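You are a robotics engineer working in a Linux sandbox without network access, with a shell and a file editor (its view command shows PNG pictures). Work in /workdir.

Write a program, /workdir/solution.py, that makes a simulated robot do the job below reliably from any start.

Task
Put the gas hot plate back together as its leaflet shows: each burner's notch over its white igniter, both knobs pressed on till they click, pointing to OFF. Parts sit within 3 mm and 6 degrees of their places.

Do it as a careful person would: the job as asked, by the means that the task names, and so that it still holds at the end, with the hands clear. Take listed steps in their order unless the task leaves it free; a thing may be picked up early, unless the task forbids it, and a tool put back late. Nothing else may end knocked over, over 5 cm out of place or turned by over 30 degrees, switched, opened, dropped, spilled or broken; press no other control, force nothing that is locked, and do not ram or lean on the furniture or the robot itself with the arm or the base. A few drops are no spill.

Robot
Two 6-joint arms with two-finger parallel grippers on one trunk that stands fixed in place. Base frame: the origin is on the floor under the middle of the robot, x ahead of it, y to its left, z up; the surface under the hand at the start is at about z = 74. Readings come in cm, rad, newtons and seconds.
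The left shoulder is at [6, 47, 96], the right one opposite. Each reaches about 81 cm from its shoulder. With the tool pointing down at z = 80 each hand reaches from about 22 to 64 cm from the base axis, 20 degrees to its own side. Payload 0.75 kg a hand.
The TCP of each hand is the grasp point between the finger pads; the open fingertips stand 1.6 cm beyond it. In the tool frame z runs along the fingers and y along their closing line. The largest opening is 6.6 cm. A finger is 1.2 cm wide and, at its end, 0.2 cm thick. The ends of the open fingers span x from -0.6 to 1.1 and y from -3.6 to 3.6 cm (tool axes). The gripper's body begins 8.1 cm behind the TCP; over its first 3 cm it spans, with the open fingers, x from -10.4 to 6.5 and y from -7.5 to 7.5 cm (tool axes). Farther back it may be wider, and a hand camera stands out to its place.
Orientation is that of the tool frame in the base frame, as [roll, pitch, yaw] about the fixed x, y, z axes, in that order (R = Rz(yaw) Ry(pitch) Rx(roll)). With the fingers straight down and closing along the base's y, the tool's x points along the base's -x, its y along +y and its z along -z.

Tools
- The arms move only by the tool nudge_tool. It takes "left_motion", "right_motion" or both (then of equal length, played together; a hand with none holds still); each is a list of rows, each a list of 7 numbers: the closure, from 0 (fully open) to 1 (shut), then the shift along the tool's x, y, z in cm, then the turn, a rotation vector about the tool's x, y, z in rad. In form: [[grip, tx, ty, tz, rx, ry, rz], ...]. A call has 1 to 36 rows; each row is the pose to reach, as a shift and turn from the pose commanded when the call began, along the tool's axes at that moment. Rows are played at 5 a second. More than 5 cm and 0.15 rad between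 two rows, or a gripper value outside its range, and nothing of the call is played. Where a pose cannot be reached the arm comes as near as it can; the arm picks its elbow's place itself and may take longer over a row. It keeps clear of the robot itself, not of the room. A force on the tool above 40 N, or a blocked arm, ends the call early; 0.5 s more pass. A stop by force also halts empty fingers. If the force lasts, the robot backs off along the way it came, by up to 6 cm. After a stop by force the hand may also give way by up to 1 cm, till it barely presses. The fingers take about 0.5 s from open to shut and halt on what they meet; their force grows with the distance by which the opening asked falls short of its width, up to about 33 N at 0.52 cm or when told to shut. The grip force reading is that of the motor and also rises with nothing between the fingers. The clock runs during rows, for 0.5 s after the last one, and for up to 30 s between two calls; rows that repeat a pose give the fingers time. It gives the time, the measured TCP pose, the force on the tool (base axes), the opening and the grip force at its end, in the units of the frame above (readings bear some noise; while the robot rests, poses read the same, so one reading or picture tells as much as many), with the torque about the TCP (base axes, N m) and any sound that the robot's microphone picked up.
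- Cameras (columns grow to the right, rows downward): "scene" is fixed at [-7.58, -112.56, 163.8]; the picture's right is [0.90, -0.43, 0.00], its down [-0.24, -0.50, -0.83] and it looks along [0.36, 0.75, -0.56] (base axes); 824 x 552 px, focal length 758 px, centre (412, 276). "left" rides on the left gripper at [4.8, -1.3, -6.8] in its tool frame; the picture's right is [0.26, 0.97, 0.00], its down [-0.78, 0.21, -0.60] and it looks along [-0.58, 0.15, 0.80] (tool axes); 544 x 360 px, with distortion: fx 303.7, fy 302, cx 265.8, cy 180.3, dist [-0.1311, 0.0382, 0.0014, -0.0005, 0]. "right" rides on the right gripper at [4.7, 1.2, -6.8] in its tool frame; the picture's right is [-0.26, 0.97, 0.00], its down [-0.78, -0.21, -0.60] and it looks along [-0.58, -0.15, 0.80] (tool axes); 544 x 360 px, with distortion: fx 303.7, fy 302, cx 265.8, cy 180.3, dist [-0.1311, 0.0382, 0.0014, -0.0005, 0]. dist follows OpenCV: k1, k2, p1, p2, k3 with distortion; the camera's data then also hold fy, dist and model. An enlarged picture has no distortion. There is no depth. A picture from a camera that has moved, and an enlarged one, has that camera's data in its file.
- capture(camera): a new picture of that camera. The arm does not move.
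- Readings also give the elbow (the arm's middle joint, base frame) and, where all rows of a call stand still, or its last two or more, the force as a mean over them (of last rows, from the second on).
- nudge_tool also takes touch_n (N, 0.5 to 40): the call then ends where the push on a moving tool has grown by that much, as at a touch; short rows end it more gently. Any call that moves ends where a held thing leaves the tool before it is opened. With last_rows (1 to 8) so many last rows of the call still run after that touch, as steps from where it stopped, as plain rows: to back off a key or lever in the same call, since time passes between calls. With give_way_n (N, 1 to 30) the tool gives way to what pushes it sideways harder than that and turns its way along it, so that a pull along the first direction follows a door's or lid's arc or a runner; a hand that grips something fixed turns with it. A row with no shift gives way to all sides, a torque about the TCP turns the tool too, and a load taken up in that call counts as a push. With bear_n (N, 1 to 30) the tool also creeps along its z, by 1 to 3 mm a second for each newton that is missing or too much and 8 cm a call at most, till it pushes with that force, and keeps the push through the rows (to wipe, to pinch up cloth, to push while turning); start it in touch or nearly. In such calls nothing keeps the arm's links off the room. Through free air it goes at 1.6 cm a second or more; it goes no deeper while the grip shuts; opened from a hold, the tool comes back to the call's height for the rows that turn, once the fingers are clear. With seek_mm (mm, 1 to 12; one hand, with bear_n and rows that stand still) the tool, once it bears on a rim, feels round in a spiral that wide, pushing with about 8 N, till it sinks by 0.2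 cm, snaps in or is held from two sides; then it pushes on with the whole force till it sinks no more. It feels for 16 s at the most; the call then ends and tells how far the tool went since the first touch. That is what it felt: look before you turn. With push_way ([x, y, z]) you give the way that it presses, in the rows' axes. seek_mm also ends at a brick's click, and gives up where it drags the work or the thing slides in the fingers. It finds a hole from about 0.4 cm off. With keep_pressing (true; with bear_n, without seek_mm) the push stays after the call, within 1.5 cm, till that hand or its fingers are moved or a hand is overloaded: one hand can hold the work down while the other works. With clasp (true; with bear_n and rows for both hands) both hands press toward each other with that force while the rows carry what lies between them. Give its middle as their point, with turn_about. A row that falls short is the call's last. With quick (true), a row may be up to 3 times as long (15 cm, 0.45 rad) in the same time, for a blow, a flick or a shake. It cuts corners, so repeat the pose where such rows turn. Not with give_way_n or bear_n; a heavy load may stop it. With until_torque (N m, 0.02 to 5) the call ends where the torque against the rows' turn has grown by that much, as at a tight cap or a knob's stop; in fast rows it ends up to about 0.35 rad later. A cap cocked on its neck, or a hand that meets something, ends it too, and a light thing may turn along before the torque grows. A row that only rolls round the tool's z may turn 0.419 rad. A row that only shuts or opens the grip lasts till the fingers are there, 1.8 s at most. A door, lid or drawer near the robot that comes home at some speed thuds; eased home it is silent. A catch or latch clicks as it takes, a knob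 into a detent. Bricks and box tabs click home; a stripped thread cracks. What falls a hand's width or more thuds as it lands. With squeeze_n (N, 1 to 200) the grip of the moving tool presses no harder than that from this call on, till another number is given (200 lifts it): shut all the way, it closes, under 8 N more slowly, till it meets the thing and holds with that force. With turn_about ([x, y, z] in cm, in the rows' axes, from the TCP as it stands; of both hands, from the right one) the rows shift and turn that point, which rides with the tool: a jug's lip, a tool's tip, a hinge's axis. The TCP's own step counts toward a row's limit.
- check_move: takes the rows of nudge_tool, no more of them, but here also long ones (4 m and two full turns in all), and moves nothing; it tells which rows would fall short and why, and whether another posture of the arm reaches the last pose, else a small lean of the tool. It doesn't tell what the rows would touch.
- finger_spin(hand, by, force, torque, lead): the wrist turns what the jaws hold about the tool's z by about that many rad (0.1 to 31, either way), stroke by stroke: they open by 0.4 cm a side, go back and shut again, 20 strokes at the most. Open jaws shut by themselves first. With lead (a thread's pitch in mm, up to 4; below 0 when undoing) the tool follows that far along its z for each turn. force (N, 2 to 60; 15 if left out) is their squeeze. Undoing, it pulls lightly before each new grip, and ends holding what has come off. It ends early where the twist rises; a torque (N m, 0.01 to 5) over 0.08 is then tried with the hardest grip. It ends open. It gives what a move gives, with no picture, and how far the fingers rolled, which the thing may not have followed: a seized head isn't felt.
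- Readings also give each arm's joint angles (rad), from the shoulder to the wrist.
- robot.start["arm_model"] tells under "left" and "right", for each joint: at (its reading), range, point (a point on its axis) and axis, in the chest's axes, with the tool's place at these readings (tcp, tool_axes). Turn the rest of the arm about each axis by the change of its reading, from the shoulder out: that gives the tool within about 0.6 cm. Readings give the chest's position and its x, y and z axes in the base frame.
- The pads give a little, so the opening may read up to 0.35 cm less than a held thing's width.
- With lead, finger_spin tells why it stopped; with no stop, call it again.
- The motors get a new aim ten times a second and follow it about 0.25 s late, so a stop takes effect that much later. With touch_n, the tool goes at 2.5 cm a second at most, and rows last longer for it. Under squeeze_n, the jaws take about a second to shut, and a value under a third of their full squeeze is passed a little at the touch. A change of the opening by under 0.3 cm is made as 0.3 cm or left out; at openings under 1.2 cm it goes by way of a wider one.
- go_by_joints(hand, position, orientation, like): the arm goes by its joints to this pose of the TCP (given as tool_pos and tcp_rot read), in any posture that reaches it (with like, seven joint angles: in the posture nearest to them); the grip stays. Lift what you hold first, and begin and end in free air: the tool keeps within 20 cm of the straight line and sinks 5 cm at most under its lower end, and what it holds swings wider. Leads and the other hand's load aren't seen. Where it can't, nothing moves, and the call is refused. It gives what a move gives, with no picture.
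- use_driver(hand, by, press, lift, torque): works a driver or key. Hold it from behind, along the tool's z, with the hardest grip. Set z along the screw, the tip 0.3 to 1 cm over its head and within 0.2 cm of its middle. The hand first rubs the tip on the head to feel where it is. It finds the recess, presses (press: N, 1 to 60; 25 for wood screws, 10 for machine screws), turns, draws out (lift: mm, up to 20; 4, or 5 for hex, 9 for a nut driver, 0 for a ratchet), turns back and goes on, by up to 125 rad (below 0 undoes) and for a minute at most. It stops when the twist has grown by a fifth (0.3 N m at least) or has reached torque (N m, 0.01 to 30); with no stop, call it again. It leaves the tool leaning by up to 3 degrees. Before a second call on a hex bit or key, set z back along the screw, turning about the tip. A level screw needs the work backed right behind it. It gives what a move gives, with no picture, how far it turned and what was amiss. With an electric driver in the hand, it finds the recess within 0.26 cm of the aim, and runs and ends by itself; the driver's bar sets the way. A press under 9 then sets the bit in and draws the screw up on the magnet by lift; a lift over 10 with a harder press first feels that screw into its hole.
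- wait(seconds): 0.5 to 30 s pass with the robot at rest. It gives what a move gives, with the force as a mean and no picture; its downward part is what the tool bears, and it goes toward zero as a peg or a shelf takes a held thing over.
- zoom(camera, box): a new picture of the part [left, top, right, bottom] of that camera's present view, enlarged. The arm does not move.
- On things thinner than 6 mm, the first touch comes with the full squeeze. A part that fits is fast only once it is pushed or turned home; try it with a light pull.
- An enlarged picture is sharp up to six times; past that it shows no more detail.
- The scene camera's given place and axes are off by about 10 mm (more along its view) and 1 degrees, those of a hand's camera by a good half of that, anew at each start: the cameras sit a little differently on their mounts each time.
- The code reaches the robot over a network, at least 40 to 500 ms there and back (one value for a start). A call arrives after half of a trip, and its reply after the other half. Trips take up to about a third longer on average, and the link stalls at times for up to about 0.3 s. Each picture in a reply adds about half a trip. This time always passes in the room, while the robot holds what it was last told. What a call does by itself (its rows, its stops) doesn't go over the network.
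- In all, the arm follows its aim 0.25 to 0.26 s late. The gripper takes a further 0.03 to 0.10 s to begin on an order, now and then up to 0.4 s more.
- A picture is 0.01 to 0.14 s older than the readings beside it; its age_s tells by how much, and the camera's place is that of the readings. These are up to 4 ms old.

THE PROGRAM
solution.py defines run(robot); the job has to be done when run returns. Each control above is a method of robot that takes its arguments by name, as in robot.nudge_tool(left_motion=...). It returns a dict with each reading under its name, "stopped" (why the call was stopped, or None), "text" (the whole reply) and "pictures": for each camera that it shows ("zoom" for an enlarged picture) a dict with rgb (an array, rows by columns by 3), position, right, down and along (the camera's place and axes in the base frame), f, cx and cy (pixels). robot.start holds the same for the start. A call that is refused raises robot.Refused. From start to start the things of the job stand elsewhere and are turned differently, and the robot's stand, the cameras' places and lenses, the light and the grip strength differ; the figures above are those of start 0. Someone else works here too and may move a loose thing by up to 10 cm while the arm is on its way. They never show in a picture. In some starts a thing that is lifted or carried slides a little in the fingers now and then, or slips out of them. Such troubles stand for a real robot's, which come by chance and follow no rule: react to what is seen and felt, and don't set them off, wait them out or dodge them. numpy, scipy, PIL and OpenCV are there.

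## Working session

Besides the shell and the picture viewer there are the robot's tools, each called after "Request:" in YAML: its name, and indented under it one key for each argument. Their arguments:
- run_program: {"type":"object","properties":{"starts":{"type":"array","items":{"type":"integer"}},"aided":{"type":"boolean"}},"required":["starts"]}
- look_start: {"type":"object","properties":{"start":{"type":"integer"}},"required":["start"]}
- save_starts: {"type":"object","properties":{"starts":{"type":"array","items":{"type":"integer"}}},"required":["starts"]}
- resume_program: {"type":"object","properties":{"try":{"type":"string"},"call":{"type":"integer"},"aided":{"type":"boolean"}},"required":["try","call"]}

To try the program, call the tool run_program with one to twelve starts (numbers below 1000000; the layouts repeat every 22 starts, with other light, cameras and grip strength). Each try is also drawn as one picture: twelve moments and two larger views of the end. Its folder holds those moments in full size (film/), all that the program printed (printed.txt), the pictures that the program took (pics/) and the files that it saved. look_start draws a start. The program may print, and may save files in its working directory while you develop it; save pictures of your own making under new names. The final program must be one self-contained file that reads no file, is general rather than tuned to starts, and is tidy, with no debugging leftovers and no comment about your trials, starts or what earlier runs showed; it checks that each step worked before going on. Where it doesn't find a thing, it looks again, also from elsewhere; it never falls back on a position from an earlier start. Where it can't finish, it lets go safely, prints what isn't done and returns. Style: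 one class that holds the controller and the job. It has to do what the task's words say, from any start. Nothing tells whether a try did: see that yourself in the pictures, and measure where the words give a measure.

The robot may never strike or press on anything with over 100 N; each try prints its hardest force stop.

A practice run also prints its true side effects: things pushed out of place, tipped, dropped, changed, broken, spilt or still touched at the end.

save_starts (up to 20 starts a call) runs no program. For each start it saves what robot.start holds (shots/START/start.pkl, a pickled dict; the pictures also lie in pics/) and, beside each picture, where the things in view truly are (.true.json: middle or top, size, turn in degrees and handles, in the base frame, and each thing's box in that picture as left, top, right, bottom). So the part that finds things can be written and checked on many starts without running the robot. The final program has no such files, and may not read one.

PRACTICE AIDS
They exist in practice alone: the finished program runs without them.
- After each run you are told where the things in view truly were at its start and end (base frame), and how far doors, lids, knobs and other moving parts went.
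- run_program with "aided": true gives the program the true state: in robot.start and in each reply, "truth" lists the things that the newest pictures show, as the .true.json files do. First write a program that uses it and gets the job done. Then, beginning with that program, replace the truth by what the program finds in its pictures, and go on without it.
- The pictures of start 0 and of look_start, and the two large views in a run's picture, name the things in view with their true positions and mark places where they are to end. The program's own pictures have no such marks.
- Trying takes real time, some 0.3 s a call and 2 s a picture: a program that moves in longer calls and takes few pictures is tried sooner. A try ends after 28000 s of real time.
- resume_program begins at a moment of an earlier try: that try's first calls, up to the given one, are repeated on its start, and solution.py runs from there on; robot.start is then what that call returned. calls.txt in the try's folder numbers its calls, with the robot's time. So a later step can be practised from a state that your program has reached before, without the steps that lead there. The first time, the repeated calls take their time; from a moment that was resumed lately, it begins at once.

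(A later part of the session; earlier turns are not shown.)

```bash
cd /workdir; for f in harness.py lib.py s1.py s2.py e6.py e8.py mkres.py summ.py p1.py lg.sh; do echo "=== $f"; cat $f; done
```

```text
=== harness.py
import glob,json,pickle,time,sys
exec(''.join(open(f).read() for f in sorted(glob.glob('/workdir/src/[a-e]_*.py'))))
np.set_printoptions(precision=2,suppress=True,linewidth=170)
NAMES={"burner knob": (KNOB, 90), "drip pan": (PAN, 0), "large burner": (LARGE_BURNER, -90), "small burner": (SMALL_BURNER, -90), "large burner cap": (LARGE_CAP, 0), "small burner cap": (SMALL_CAP, 0), "burner grate": (GRATE, 0)}
def truth_of(s):
    T={}
    for f in glob.glob(f'shots/{s}/pics/*.true.json'):
        for t in json.load(open(f))['things']: T[(t['name'],tuple(t['centre']))]=t
    return list(T.values())
def true_pose(t):
    kind,d=NAMES[t['name']]
    tilt = t["tilt"] * DEG * (1 if kind is GRATE else -1)
    return kind, shift(*t["centre"]) @ turn(Y, tilt) @ turn(Z, (t["yaw"] + d) * DEG) @ shift(0, 0, -kind.height / 2)
def make(s):
    job=HotPlateJob(Record(start=pickle.load(open(f'shots/{s}/start.pkl','rb'))))
    for t in truth_of(s):
        if t['name']=='gas hot plate':
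            job.plate=shift(t['centre'][0],t['centre'][1],80.8)@turn(Z,(t['yaw']+90)*DEG)
        elif t['name'] in NAMES:
            kind,pose=true_pose(t)
            job.parts.append(Record(kind=kind,pose=pose,clicked=False))
    job.board=job.board_under_plate()
    return job
=== lib.py
import glob
exec(''.join(open(f).read() for f in sorted(glob.glob('/workdir/src/[a-d]_*.py'))))
import pickle,json,time
from mont import mont
np.set_printoptions(precision=2,suppress=True,linewidth=170)
def mklens(p): return Record(focal=np.array([p['f'],p.get('fy',p['f'])]),centre=np.array([p['cx'],p['cy']])-0.5,distortion=np.array(p.get('dist',np.zeros(5)),float))
def readT(r,h):
    T=shift(*r[h+'_tool_pos']);T[:3,:3]=Rotation.from_euler('xyz',r[h+'_tcp_rot']).as_matrix();return T
def draw(view,items,scale=1,others=()):
    im=cv2.resize((255*(np.float32(view.image)[...,::-1]/255.)**0.7).astype(np.uint8),None,fx=scale,fy=scale,interpolation=cv2.INTER_CUBIC)
    im[~cv2.resize(view.free.astype(np.uint8),im.shape[1::-1],interpolation=0).astype(bool),0]//=2
    for k,(shape,pose) in enumerate(items):
        e=outline(shape,pose,view,[it for j,it in enumerate(items) if j!=k]+list(others))
        if len(e.points):
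          for p in (pixels_of(view,apply(pose,e.points))+0.5)*scale-0.5: cv2.circle(im,tuple(np.round(p*16).astype(int)),10,[(0,255,0),(255,255,0),(255,0,255)][k%3],-1,cv2.LINE_AA,4)
    return im
KINDS={k.name:k for k,_ in STEPS}
def load_fit(f):
    d=Record(**pickle.load(open(f,'rb'))); d.kind=KINDS[d.kind]
    d.near=[(PLATE if n=='plate' else KINDS[n].shape,p) for n,p in d.near]
    vs=[]
    for v in d.views:
        im=np.float32(cv2.imdecode(v['png'],1))
        vs.append(Record(image=im,lens=v['lens'],pose=v['pose'],mount=v['mount'],width=v['width'],free=np.unpackbits(v['free'])[:im.shape[0]*im.shape[1]].reshape(im.shape[:2]).astype(bool)))
    d.views=vs; return d
def load_survey(f):
    d=Record(**pickle.load(open(f,'rb')))
    d.views=[Record(image=(im:=np.float32(cv2.imdecode(v['png'],1))),lens=v['lens'],pose=v['pose'],mount=v['mount'],width=v['width'],free=np.unpackbits(v['free'])[:im.shape[0]*im.shape[1]].reshape(im.shape[:2]).astype(bool)) for v in d.views]
    return d
=== s1.py
from lib import *
import sys
rows=[]
for f in sys.argv[1:]:
    d=load_survey(f); print(f,len(d.views),[v.pose[:3,3].round() .tolist() for v in d.views])
    best=np.full(MAP_X.shape,np.inf); mos=np.zeros(MAP_X.shape+(3,),np.float32)
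    for v in d.views:
        c,seen=from_above(v,d.plate[2,3]-4.6); dist=np.where(seen,distance_from(v.pose),np.inf)
        m=dist<best; mos[m]=c[m]; best=np.minimum(best,dist)
    rows.append(mos[20:290,40:600][::-1,::-1,::-1])
im=np.vstack([np.hstack(rows[i:i+2]) for i in range(0,len(rows),2)])
cv2.imwrite('v/a.png',np.uint8(im))
=== s2.py
exec(open('harness.py').read())
exec(open('lib.py').read().split('from mont import mont')[1])
for f in sys.argv[1:]:
    d=load_survey(f); t0=time.time(); s=int(re.search(r'start(\d+)',f)[1]); truth=truth_of(s)
    job=make(s); true=job.parts; job.plate=d.plate; job.parts=[Record(kind=KINDS[n],pose=p) for n,p in d.parts]; n0=len(job.parts)
    job.board=find_board(d.views,d.plate) if not d.parts else d.board
    L=[]; log=lambda *a:L.append(a); job.look_from_above=lambda *a:[]
    KD=KINDS; KINDS=tuple(k for k in (GRATE,PAN,LARGE_BURNER,SMALL_BURNER,LARGE_CAP,SMALL_CAP,KNOB))
    job.add_missing_parts(d.views,job.around_board()); KINDS=KD
    out=[]
    for p,l in zip(job.parts[n0:],L):
        t=min((t for t in true if t.kind is p.kind),key=lambda t:norm((t.pose-p.pose)[:3,3])); e=inv(t.pose)@p.pose
        out.append(f"{''.join(w[0] for w in p.kind.name.split())}{l[0].split()[-1][1:]} d{norm(middle_of(t)-middle_of(p)):.1f}"+(f"t{tilt_of(e)/DEG:.0f}" if tilt_of(e)>5*DEG else '')+(f"y{yaw_of(e)/DEG:.0f}" if p.kind.turns==1 and abs(yaw_of(e))>10*DEG else ''))
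    print(f[5:],len(job.parts),' | '.join(out),[(l[1],l[2].round().tolist()) for l in L if 'closer' in l[0]],f'{time.time()-t0:.0f}s',flush=True)
=== e6.py
from lib import *
import sys
ims=[]
for f in sys.argv[2:]:
    d=load_fit(f); v=d.views[-1]; pose=d.found.pose
    e=outline(d.kind.shape,pose,v,d.near)
    px,ac,_=edge_pixels(v.lens,inv(v.pose)@pose,e)
    sc=v.lens.focal[0]/np.median(apply(inv(v.pose)@pose,e.points)[:,2])
    off,st=find_edges(v.image,px,ac,e.mix,np.clip(.08*sc,2,40))
    ok=(np.abs(off)<max(.9,.045*sc))&(st>3)
    c=px.mean(0); r=max(np.abs(px-c).max()+12,40); S=480/(2*r)
    M=np.float32([[S,0,240-S*c[0]],[0,S,240-S*c[1]]])
    im=cv2.warpAffine((255*(v.image[...,::-1]/255.)**0.7).astype(np.uint8),M,(480,480),flags=cv2.INTER_CUBIC)
    for p,o in zip((px-c)*S+240,ok): cv2.circle(im,tuple(np.round(p*16).astype(int)),20,(0,255,0) if o else (0,0,255),-1,cv2.LINE_AA,4)
    cv2.putText(im,f[-7:-4]+' %.2f'%ok.mean(),(4,18),0,.6,(255,255,0),2); ims.append(im)
n=int(sys.argv[1])
while len(ims)%n: ims.append(0*ims[0])
cv2.imwrite('v/a.png',np.vstack([np.hstack(ims[i:i+n]) for i in range(0,len(ims),n)]))
=== e8.py
from lib import *
import sys
ims=[]
for f in sys.argv[2:]:
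    d=load_fit(f); v=d.views[-1]; near=d.near[:-1]+[(d.kind.shape,d.found.pose)]
    r=fit(PLATE,d.near[-1][1],[v],[.1]*3+[.002]*3,NARROW,near); pose=r.pose
    e=outline(PLATE,pose,v,near)
    px,ac,_=edge_pixels(v.lens,inv(v.pose)@pose,e)
    sc=v.lens.focal[0]/np.median(apply(inv(v.pose)@pose,e.points)[:,2])
    off,st=find_edges(v.image,px,ac,e.mix,np.clip(.08*sc,2,40))
    ok=(np.abs(off)<max(.9,.045*sc))&(st>3)
    S=1.3
    im=cv2.resize((255*(v.image[...,::-1]/255.)**0.7).astype(np.uint8),None,fx=S,fy=S,interpolation=cv2.INTER_CUBIC)
    for p,o in zip((px+.5)*S-.5,ok): cv2.circle(im,tuple(np.round(p*16).astype(int)),24,(0,255,0) if o else (255,0,0),-1,cv2.LINE_AA,4)
    cv2.putText(im,f[-7:-4]+' %.2f'%r.score,(4,18),0,.6,(255,255,0),2); ims.append(im)
n=int(sys.argv[1])
while len(ims)%n: ims.append(0*ims[0])
cv2.imwrite('v/a.png',np.vstack([np.hstack(ims[i:i+n]) for i in range(0,len(ims),n)]))
=== mkres.py
"""mkres.py run_dir step [extra.py] -> solution.py that resumes at that step (practice only)"""
exec(open('harness.py').read())
exec(open('lib.py').read().split('from mont import mont')[1])
import os
run,step=sys.argv[1],int(sys.argv[2])
lines=open(run+'/log.txt').read().split('\n')
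heads=[i for i,l in enumerate(lines) if l.startswith('==')]
t=float(lines[heads[step]].split()[-1])
call=[int(l.split()[0]) for l in open(run+'/calls.txt') if l.strip() and float(l.split()[1])<=t+0.01][-1]
num=lambda s:[np.array(x.split(),float) for x in re.findall(r'\[([-\d. e]+)\]',s)]
i=max(i for i,l in enumerate(lines) if l.startswith('calibrated'))
plate=shift(*num(lines[i])[0])@turn(Z,float(lines[i].split(']')[1].split()[0])*DEG)
cal=[num(lines[i+k]) for k in (1,2)]
mounts={}
for f in sorted(glob.glob(run+'/fit*.pkl')):
    for v in pickle.load(open(f,'rb'))['views']: mounts[int(v['mount'][1,3]>0)]=v['mount']
    if len(mounts)==2: break
d=load_survey(run+'/survey1.pkl'); board=find_board(d.views,d.plate)
parts=[]
for l in lines[:heads[step]]:
    m=re.match(r'\s+found (.*) \d\.\d\d \[(.*)\] tilt (\S+) yaw (\S+)',l)
    if m:
        if sum(p[0]==m[1] for p in parts)>=sum(k.name==m[1] for k,_ in STEPS): continue
        parts.append((m[1],(shift(*map(float,m[2].split()))@turn(Z,float(m[4])*DEG)).tolist()))
code=f'''

def run(robot):
    np.set_printoptions(precision=3, suppress=True, linewidth=170)
    job = HotPlateJob(robot)
    kinds = {{k.name: k for k in KINDS}}
    def calibrate():
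        job.plate, job.board = np.array({plate.tolist()}), np.array({board.tolist()})
        for arm, (o, b), m in zip(job.arms, {[[c.tolist() for c in a] for a in cal]}, {[mounts[0].tolist(),mounts[1].tolist()]}):
            arm.offsets, arm.base, arm.mount = np.array(o) * DEG, np.array(b), np.array(m)
            job.look(arm)
        done = [s.kind for s in job.seats[:{step}]]
        job.parts = [Record(kind=kinds[n], pose=np.array(p), clicked=True) for n, p in {parts}]
        for seat in job.seats[:{step}]:
            free = [p for p in job.parts if p.kind is seat.kind and all(o.part is not p for o in job.seats)]
            if not free:
                free = [Record(kind=seat.kind, pose=np.eye(4), clicked=True)]; job.parts += free
            seat.part = min(free, key=lambda p: norm((p.pose - job.plate @ seat.pose)[:3, 3]))
            seat.part.pose, seat.done = job.plate @ seat.pose, True
    calibrate()
    job.calibrate = job.take_stock = lambda: None
    install = job.install
    job.install = lambda seat: seat.done or install(seat)
'''
code+=open(sys.argv[3]).read() if len(sys.argv)>3 else ''
code+='    job.run()\n'
open('solution.py','w').write(''.join(open(f).read() for f in sorted(glob.glob('src/[a-e]_*.py')))+code)
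print('resume',os.path.basename(run),'call',call)
=== summ.py
import json,glob,pickle,sys
ab={'gas hot plate':'HP','drip pan':'pan','large burner':'LB','small burner':'SB','large burner cap':'LC','small burner cap':'SC','burner grate':'gr','burner knob':'kn','hot plate board':'bd'}
for s in list(range(24)):
    T={}
    for f in glob.glob(f'shots/{s}/pics/*.true.json'):
        for t in json.load(open(f))['things']:
            T[(t['name'],tuple(t['centre']))]=t
    o=[]
    for k in sorted(T):
        t=T[k]
        o.append(f"{ab.get(t['name'],t['name'])}({t['centre'][0]:.0f},{t['centre'][1]:.0f}"+(f",y{t['yaw']:.0f}" if t['name'] in('gas hot plate',) else '')+(f",T{t['tilt']}" if t['tilt'] else '')+")")
    d=pickle.load(open(f'shots/{s}/start.pkl','rb'))
    print(s,' '.join(o),'z',[t['foot_top_z'][0] for t in T.values() if t['name']=='gas hot plate'], d['chest position'])
=== p1.py
exec(open('harness.py').read())
L=[]
def log(*a): L.append(a)
for s in map(int,sys.argv[1:]):
    job=make(s); out=[]; t=time.time()
    for seat in job.seats:
        free=[p for p in job.parts if p.kind is seat.kind and all(o.part is not p for o in job.seats)]
        if not free: out.append('??'); continue
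        seat.part=part=min(free,key=lambda p:norm((p.pose-job.plate@seat.pose)[:3,3]))
        txt=''
        for k in range(3):
            try: arm,g,grasp,spot=job.plan(seat,4+5*k)
            except Trouble: txt+='INF'; break
            txt+=f"{L[-1][0].split()[2]}{arm.name[0]}"+('s' if g is not part.kind.grips[0] else '')+f"L{np.arcsin(grasp[2,0])/DEG:.0f}"
            if spot is None:
                tools,c=job.seat_costs(arm,seat,grasp[None],g.opening,job.room(part)); T=tools[c.argmin(),0]
                txt+=f"t{tilt_of(T@inv(grasp))/DEG:.0f}".replace('t0','')+f"e{job.solve(arm,T)[2]:.2f}"+('!' if part.kind is GRATE and too_far_to_lift(job.solve(arm,T)) else ''); break
            part.pose=spot; txt+='>'
        out.append(txt); part.pose=job.plate@seat.pose
    print(s,' '.join(out),f'{time.time()-t:.0f}s',flush=True)
=== lg.sh
#!/bin/bash
# compact log: lg.sh run from to [exclude]
awk "/$2/,/$3/" runs/$1*/log.txt | grep -v "${4:-plate view}" | sed 's/ err \[.*//' | awk '{$1=$1};1' | cut -c1-${5:-110} | paste -sd'|'
```

```bash
cd /workdir; cat runs/03[0-9]_*/log.txt | grep heard | sed 's/[0-9.]\+/N/g' | sort | uniq -c | sort -rn | head; ./lg.sh 035_start7 '== knob 9' '== drip' | fold -w 4000 | head -c 5000
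```

```text
     12       heard: snap
      1       heard: thud
== knob 9.5 614.0|[fit1] knob 0.86 137 n2 [31.85 -4.09 75.06] tilt 1.1 yaw 112.8|[fit2] knob 0.96 158 n1 [31.88 -4.07 75.07] tilt 0.0 yaw 112.1|plan cost 6.3 right w3.4 lean 31 None [inf inf 7.2 6.3]|[fit3] knob 1.00 89 n1 [31.89 -4.02 75.19] tilt 0.0 yaw 113.0|[fit4] knob 1.00 88 n1 [31.88 -4.04 75.22] tilt 0.0 yaw 113.1|settle 0 miss 0.13 h 0.43|lower 0.1 [-0.08 -0.01 0.33] [-1.2, -4.3, 5.8]|lower -0.11 [-0.1 -0.06 0.06] [-3.8, -8.2, 5.0]|at grasp [ 0.029 0.116 -0.053 -0.002 0.001 -0. ]|width 3.22|[fit5] knob 1.00 53 n1 [31.97 -3.86 78.32] tilt 0.6 yaw 112.3|held width 3.22 [-0.036 -0.005 0.026 -0.008 0.002 0.001]|place tip 0 [ 0.65 0.94 0.93 -0.39 0.85 -2.52]|[fit6] knob 0.98 55 n1 [ 62.03 -11.11 85.59] tilt 0.4 yaw 178.5|held width 3.22 [-0.037 -0.005 0.022 -0.007 0.002 -0.002]|plate 0.93 161 [-0.042 -0.041 -0.04 0. -0. 0. ]|[fit7] knob 0.98 55 n1 [ 62.06 -11.21 82.78] tilt 0.5 yaw 178.2|held width 3.22 [-0.032 -0.003 0.013 -0.008 0.001 -0.002]|plate 0.87 99 [-0.031 -0.035 -0.028 0. 0. 0.001]|settle 0 miss 0.16 h -0.13|[fit8] knob 1.00 56 n1 [ 62.27 -11.09 82.84] tilt 0.1 yaw 178.2|held width 3.22 [-0.033 -0.004 0.013 -0.008 0.001 0. ]|plate 0.88 96 [-0.034 -0.022 -0.022 0. 0. 0.001]|settle 1 miss 0.11 h -0.08|[fit9] knob 1.00 56 n1 [ 62.07 -11.2 82.83] tilt 0.3 yaw 178.5|held width 3.22 [-0.033 -0.004 0.014 -0.008 0.001 -0.001]|plate 0.90 103 [-0.043 -0.041 0.006 0. 0. 0.001]|settle 2 miss 0.15 h -0.12|[fit10] knob 1.00 56 n1 [ 62.26 -11.09 83.13] tilt 0.2 yaw 178.4|held width 3.22 [-0.034 -0.004 0.016 -0.008 0.002 -0.001]|plate 0.88 99 [-0.038 -0.018 -0.024 0. 0. 0.001]|settle 3 miss 0.09 h 0.21|lower -0.06 [0.31 0.1 0.94] [4.3, 3.8, 10.3]|lower -0.88 [0.49 0.04 0.8 ] [2.6, 2.3, 12.6]|NOT IN|place tip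 0 [ 0.65 0.94 0.93 -0.39 0.85 -2.51]|[fit11] knob 0.44 24 n8 [ 62.12 -11.42 85.01] tilt 0.4 yaw 178.4|TROUBLE the knob has slipped|settle 0 miss 0.15 h 0.35|lower -0.23 [0.05 0.11 0.61] [-3.9, -5.4, 12.2]|lower -0.73 [0.13 0.2 0.58] [-4.9, -5.1, 15.5]|lower -0.85 [0.16 0.27 0.56] [-4.4, -4.6, 14.7]|[fit12] knob 0.99 175 n2 [38.17 -0.19 75.09] tilt 0.5 yaw 168.8|[fit13] knob 0.99 178 n1 [38.16 -0.18 75.09] tilt 0.0 yaw 168.9|plan cost 3.0 right w1.2 lean 40 None [inf inf 3. 4.2]|[fit14] knob 0.99 79 n1 [38.14 -0.19 75.16] tilt 0.0 yaw 169.4|[fit15] knob 0.95 81 n1 [38.18 -0.2 75.22] tilt 0.0 yaw 169.4|settle 0 miss 0.06 h 0.24|lower -0.08 [-0.05 -0.04 0.24] [0.2, 0.6, 3.6]|lower -0.28 [-0.14 -0.14 -0.26] [-5.4, -11.8, 5.5]|at grasp [-0.251 0.168 0.125 -0.005 0.001 0.002]|width 1.08|[fit16] knob 0.98 53 n1 [38.26 0.11 78.53] tilt 0.5 yaw 169.0|held width 1.08 [ 0.185 -0.001 -0.135 -0.003 -0.004 -0.005]|place tip 0 [ 0.72 0.92 1.02 -0.72 0.81 -2.06]|[fit17] knob 0.71 39 n4 [ 62.13 -11.19 85.33] tilt 0.5 yaw 177.9|held width 1.08 [ 0.187 0. -0.133 0.001 -0.003 0.005]|plate 0.77 34 [ 0.008 -0.006 -0.01 0. -0. 0.001]|[fit18] knob 0.87 46 n1 [ 62.17 -11.35 83.13] tilt 0.4 yaw 178.0|held width 1.08 [ 0.175 -0.003 -0.123 0. -0.005 -0.001]|plate 0.89 57 [-0.047 0.002 0.014 0. 0. 0. ]|settle 0 miss 0.18 h 0.18|[fit19] knob 0.85 46 n1 [ 62.24 -11.09 83.1 ] tilt 0.3 yaw 178.2|held width 1.08 [ 0.172 -0.002 -0.117 0. -0.004 0.003]|plate 0.86 54 [-0.057 -0.046 0.035 0. 0. 0.001]|settle 1 miss 0.05 h 0.11|lower -0.02 [0.01 0.05 0.83] [-3.9, -0.9, 12.2]|lower -0.72 [0.11 0.06 0.78] [-8.5, -5.8, 16.3]|lower -0.84 [0.14 0.06 0.77] [-5.6, -0.7, 16.3]|NOT IN|place tip 0 [ 0.72 0.92 1.02 -0.72 0.81 -2.06]|[fit20] knob 0.72 38 n4 [ 62.13 -11.25 85.44] tilt 0.4 yaw 178.1|held width 1.08 [ 0.126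 0.002 -0.195 -0.004 -0.004 0.005]|plate 0.59 27 [ 0.01 -0.029 -0.022 -0. -0. 0.001]|[fit21] knob 0.78 42 n4 [ 62.21 -11.34 83.15] tilt 0.3 yaw 178.0|held width 1.08 [ 0.144 0.002 -0.2 -0. -0.007 0.005]|plate 0.83 52 [-0.076 -0.011 0.025 0. 0. 0. ]|settle 0 miss 0.18 h 0.19|[fit22] knob 0.74 40 n4 [ 62.26 -11.04 83.03] tilt 0.1 yaw 178.1|held width 1.08 [ 0.145 0.004 -0.202 -0. -0.007 0.007]|plate 0.91 52 [-0.062 -0.039 0.058 0. 0. 0.001]|settle 1 miss 0.11 
h 0.03|[fit23] knob 0.80 43 n1 [ 62.16 -11.22 83.1 ] tilt 0.2 yaw 178.5|held width 1.08 [ 0.141 0.002 -0.197 0. -0.008 0.005]|plate 0.83 52 [-0.067 -0.021 0.027 0. 0. 0.001]|settle 2 miss 0.09 h 0.12|lower 0.02 [-0.04 0.01 0.26] [4.3, 4.4, 4.5]|lower -0.18 [-0.01 0.02 0.18] [-4.2, -3.7, 7.5]|lower -0.38 [0.03 0.06 0.16] [-0.8, -0.9, 8.4]|lower -0.58 [0.03 0.05 0.15] [0.0, 1.2, 9.0]|lower -0.78 [0.03 0.05 0.13] [-12.1, -8.0, 10.4]|lower -0.8 [0.03 0.06 0.13] [-12.0, -8.9, 11.1]|press -1.1 [0.05 0.07 0.11] [-17.0, -11.5, 13.8]|press -1.4 [0.06 0.08 0.09] [-18.8, -13.2, 16.5]|press -1.7 [0.07 0.08 0.08] [-12.3, -6.0, 19.2]|press -2.0 [0.07 0.09 0.06] [-16.1, -7.6, 20.6]|heard: snap|press -2.3 [ 0.11 0.08 -0.05] [-11.9, -1.5, 24.7]|[fit24] knob 0.82 74 n1 [ 62.25 -11.07 80.98] tilt 0.1 yaw 178.7|plate 0.91 177 [-0.087 -0.1 -0.048 -0. -0. 0.001]|seat error [-0. -0.01 -0.01] tilt 0.1 yaw 0.3|== knob -9.5 868.1|[fit25] knob 0.80 139 n2 [28.18 9.99 74.67] tilt 32.5 yaw 111.4|[fit26] knob 0.82
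```

```bash
cd /workdir; python e8.py 3 runs/035_start7/fit{109,110,111,112,120,122}.pkl; grep -n "fit109" -A40 runs/035_start7/log.txt | cut -c1-150 | head -70
```

```text
414:      [fit109] grate 0.98 43 n1 [ 57.99 -33.73  78.37] tilt 0.6 yaw 80.0
415-      held width 0.78 [ 0.073 -0.     0.046 -0.002 -0.005 -0.001]
416-   place tip 0 [ 0.65  0.63  1.38 -0.14  1.08 -2.48]
417-      [fit110] grate 0.81 25 n1 [ 51.15 -10.78  85.87] tilt 0.7 yaw 178.6
418-      held width 0.78 [ 0.076  0.     0.049 -0.002 -0.003 -0.   ]
419-      plate 0.52 24 [ 0.002 -0.035 -0.011 -0.     0.    -0.   ]
420-      [fit111] grate 0.89 31 n1 [ 51.21 -10.72  83.45] tilt 0.6 yaw 178.5
421-      held width 0.78 [ 0.08   0.     0.049 -0.002 -0.003  0.   ]
422-      plate 0.53 27 [-0.022 -0.049 -0.01  -0.     0.    -0.   ]
423-      settle 0 miss 0.23 h 0.90 err [-0.05  0.7   0.55  0.07 -0.67  0.06]
424-      [fit112] grate 0.92 34 n1 [ 51.11 -10.91  82.7 ] tilt 0.4 yaw 178.7
425-      held width 0.78 [ 0.081 -0.002  0.055 -0.002 -0.004  0.   ]
426-      plate 0.35 16 [ 0.001 -0.026  0.005  0.    -0.    -0.   ]
427-      plate 0.38 15 [ 0.004 -0.026  0.006  0.     0.    -0.   ]
428-   TROUBLE the hot plate was not found
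429-      settle 0 miss 0.44 h 0.87 err [-0.    0.91  0.36 -0.21 -0.16  0.01]
430-      settle 1 miss 0.17 h 0.32 err [-0.    0.24  0.3   0.02 -0.28 -0.1 ]
431-      lower -0.2 [0.09 0.12 0.17] [-9.7, -4.1, 3.1]
432-      lower -0.4 [0.09 0.12 0.14] [-8.1, -4.2, 7.1]
433-      lower -0.6 [0.1  0.11 0.14] [-9.9, -3.7, 8.3]
434-      lower -0.8 [0.11 0.11 0.14] [-10.3, -4.8, 11.9]
435-      lower -0.82 [0.12 0.12 0.14] [-11.3, -4.7, 12.3]
436-      [fit113] grate 0.91 635 n1 [ 54.39 -32.76  75.39] tilt 0.3 yaw 82.4
437-      [fit114] grate 0.88 607 n1 [ 54.38 -32.77  75.4 ] tilt 0.0 yaw 82.4
438-   plan cost 1.0 right w0.8 lean 7 None [inf  1.]
439-      [fit115] grate 0.98 130 n1 [ 54.44 -32.83  75.34] tilt 0.1 yaw 82.5
440-      [fit116] grate 0.98 114 n1 [ 54.4  -32.83  75.37] tilt 0.1 yaw 82.4
441-      settle 0 miss 0.19 h 0.41 err [ 0.01  0.42  0.09 -0.03  0.03  0.05]
442-      [fit117] grate 0.99 110 n1 [ 54.42 -32.81  75.36] tilt 0.2 yaw 82.6
443-      settle 1 miss 0.10 h -0.05 err [-0.08 -0.44  0.68  0.16 -0.54  0.06]
444-      lower 0.26 [0.04 0.03 0.33] [4.1, 2.2, 5.5]
445-      lower 0.05 [-0.01  0.02  0.09] [0.9, -0.1, 4.9]
446-      lower -0.15 [ 0.05  0.02 -0.04] [4.3, 2.2, 5.5]
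447-   at grasp [ 0.037 -0.03   0.047 -0.007  0.001 -0.002]
448-   width 0.78
449-      [fit118] grate 0.95 37 n1 [ 54.53 -32.55  78.38] tilt 0.5 yaw 82.3
450-      held width 0.78 [-0.031  0.003 -0.03   0.009 -0.006  0.001]
451-   place tip 0 [0.7  0.62 1.39 0.05 1.08 2.19]
452-      [fit119] grate 0.97 35 n1 [ 51.12 -10.95  85.49] tilt 0.6 yaw 178.5
453-      held width 0.78 [-0.042 -0.002  0.017  0.007 -0.005 -0.001]
454-      plate 0.53 9 [-0.059 -0.011  0.008  0.    -0.     0.   ]
```

View /workdir/v/a.png

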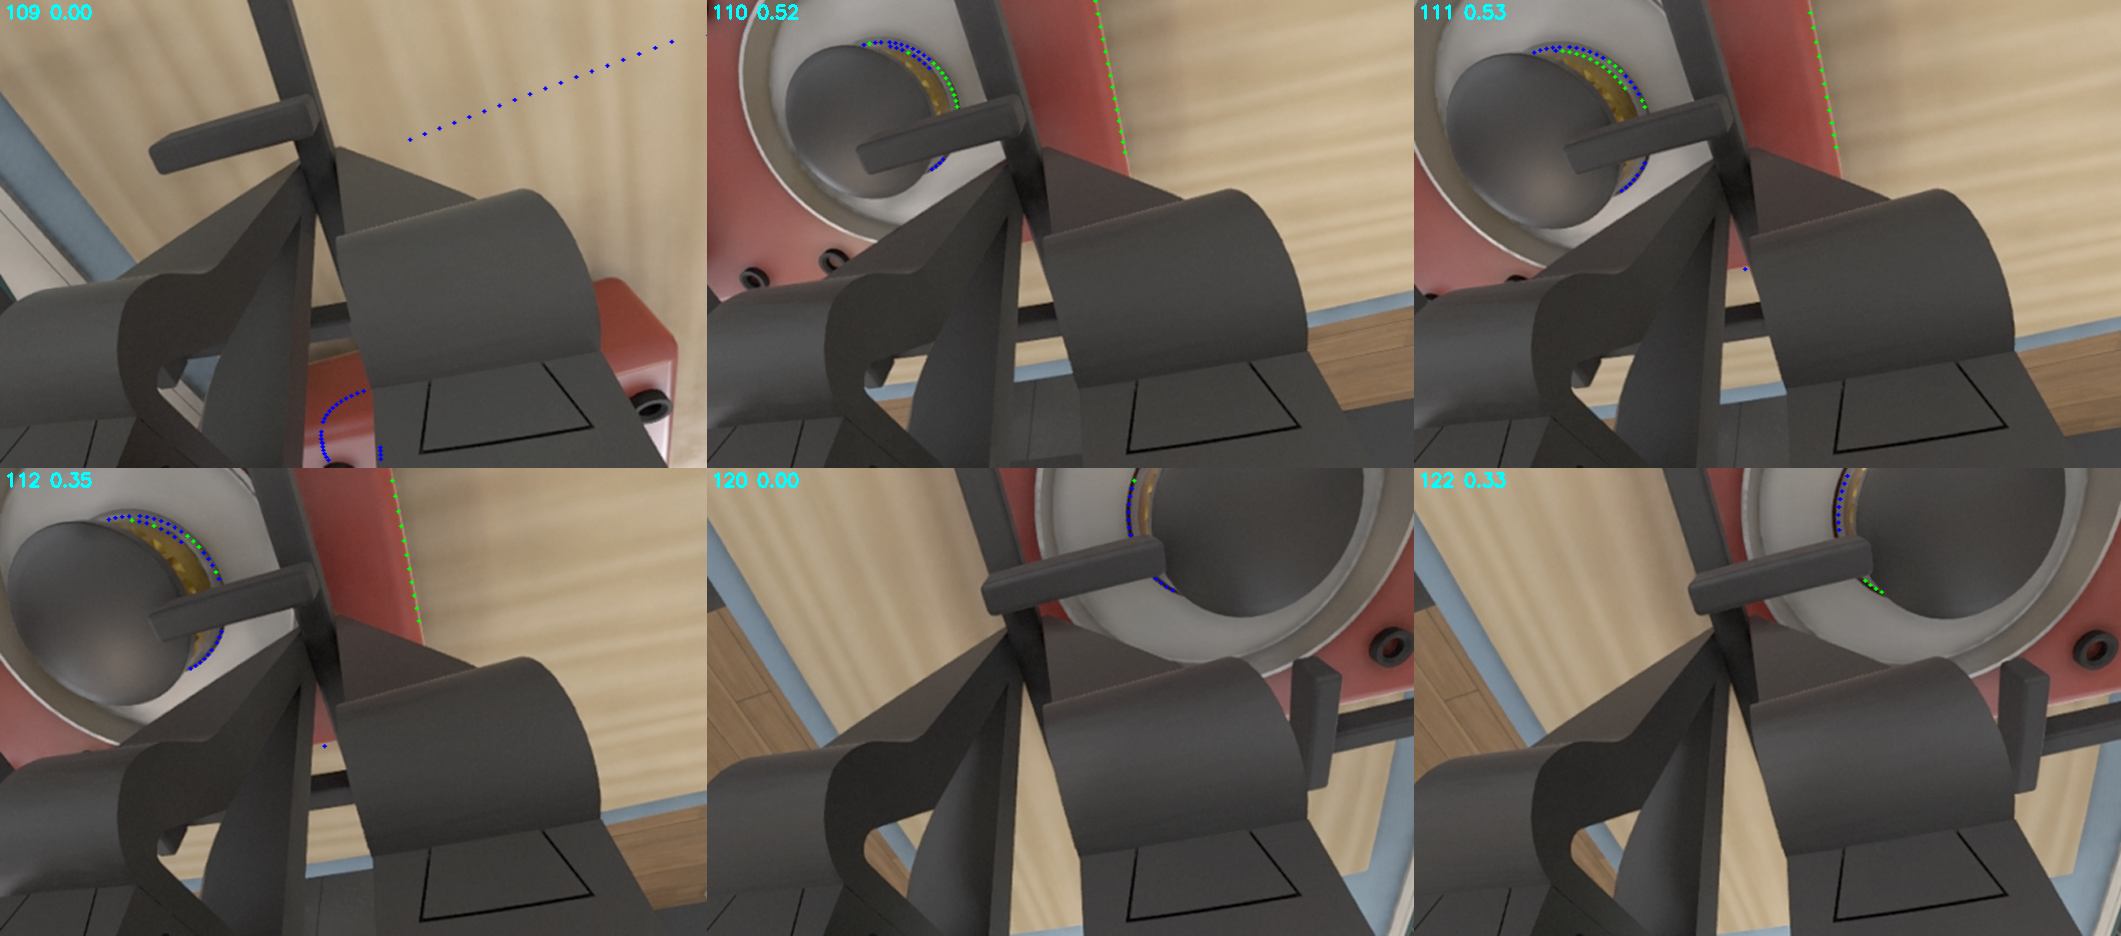

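```bash
cd /workdir; for d in runs/02[5-9]_* runs/03[0-5]_*; do echo -n "$(basename $d): "; grep -E "^==|TROUBLE|NOTE|SURVEY" $d/log.txt 2>/dev/null | awk '/^==/{n++; next} /SURVEY/{printf "S%d ", n; next} {sub(/ *TROUBLE /,""); sub(/the /,""); printf "[%d %s] ", n, substr($0,1,44)}'; echo; done | cut -c1-420
```

```text
025_start1: S0 [6    NOTE check failed] [7    NOTE check failed] [9 left hand could not be lined up] [9 right arm is blocked] S9 [9 grate has slipped] S9 S9 S9 S9 [9 no grate was found] S9 S9 S9 S9 [9 no grate was found] S9 S9 S9 S9 [9 no grate was found] S9 S9 S9 S9 [9 no grate was found] S9 S9 S9 S9 [9 no grate was found] 
025_start11: S0 S2 [2 right hand could not be lined up] [2 right hand could not be lined up] [2 right hand could not be lined up] [2 right hand could not be lined up] [2 right hand could not be lined up] [2 right hand could not be lined up] [2 right hand could not be lined up] [2 right hand could not be lined up] [2 right hand could not be lined up] 
025_start2: S0 
025_start20: S0 [3 left arm stopped: stopped in row 4 (left han] S6 
025_start7: S0 [2 left hand could not be lined up] [2 left hand could not be lined up] [2 knob is no longer where it lay] [2 left hand could not be lined up] [2 left hand could not be lined up] [2 left hand could not be lined up] [2 left hand could not be lined up] [2 left hand could not be lined up] [2 left hand could not be lined up] 
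025_start9: S0 S2 S2 S2 S2 [2 no knob was found] S2 S2 S2 S2 [2 no knob was found] S2 S2 S2 S2 [2 no knob was found] S2 S2 S2 S2 [2 no knob was found] S2 S2 S2 S2 [2 no knob was found] S2 S2 S2 S2 [2 knob cannot be brought to its place] S2 S2 S2 S2 [2 no knob was found] S2 S2 S2 S2 [2 no knob was found] S2 S2 S2 S2 [2 no knob was found] 
026_start11: 
027_start1: 
028_start1: 
029_start1: 
030_start1: 
031_start1: 
032_start1: 
033_start1: 
034_start1: 
035_start1: S0 [1 knob is no longer where it lay] S1 [3 drip pan has slipped] [3 left arm was stopped by force] [9 left arm stopped: stopped in row 30 (left ha] S9 
035_start11: S0 [2    NOTE check failed] [8 right arm stopped: stopped in row 8 (right h] S8 [9 grate is no longer where it lay] S9 [10 right arm stopped: stopped in row 23 (right ] S10 S10 S10 S10 
035_start13: S0 S6 
035_start6: S0 [2 knob has slipped] [5 large burner cannot be put down as it is hel] S8 [9 grate has slipped] S9 [9 grate cannot be brought to its place] [9 grate cannot be brought to its place] [9 grate cannot be brought to its place] [9 grate cannot be brought to its place] [9 grate cannot be brought to its place] [9 grate cannot be brought to its place] [9 grate cannot be brought to its place] [9 grate cannot be b
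035_start7: S0 [1 knob has slipped] [9 hot plate was not found] [9 hot plate is no longer where it stood] 
035_start9: S0 S2 S2 S2 [5 large burner is no longer where it lay] S5 S8 S8 S8 S8 
```

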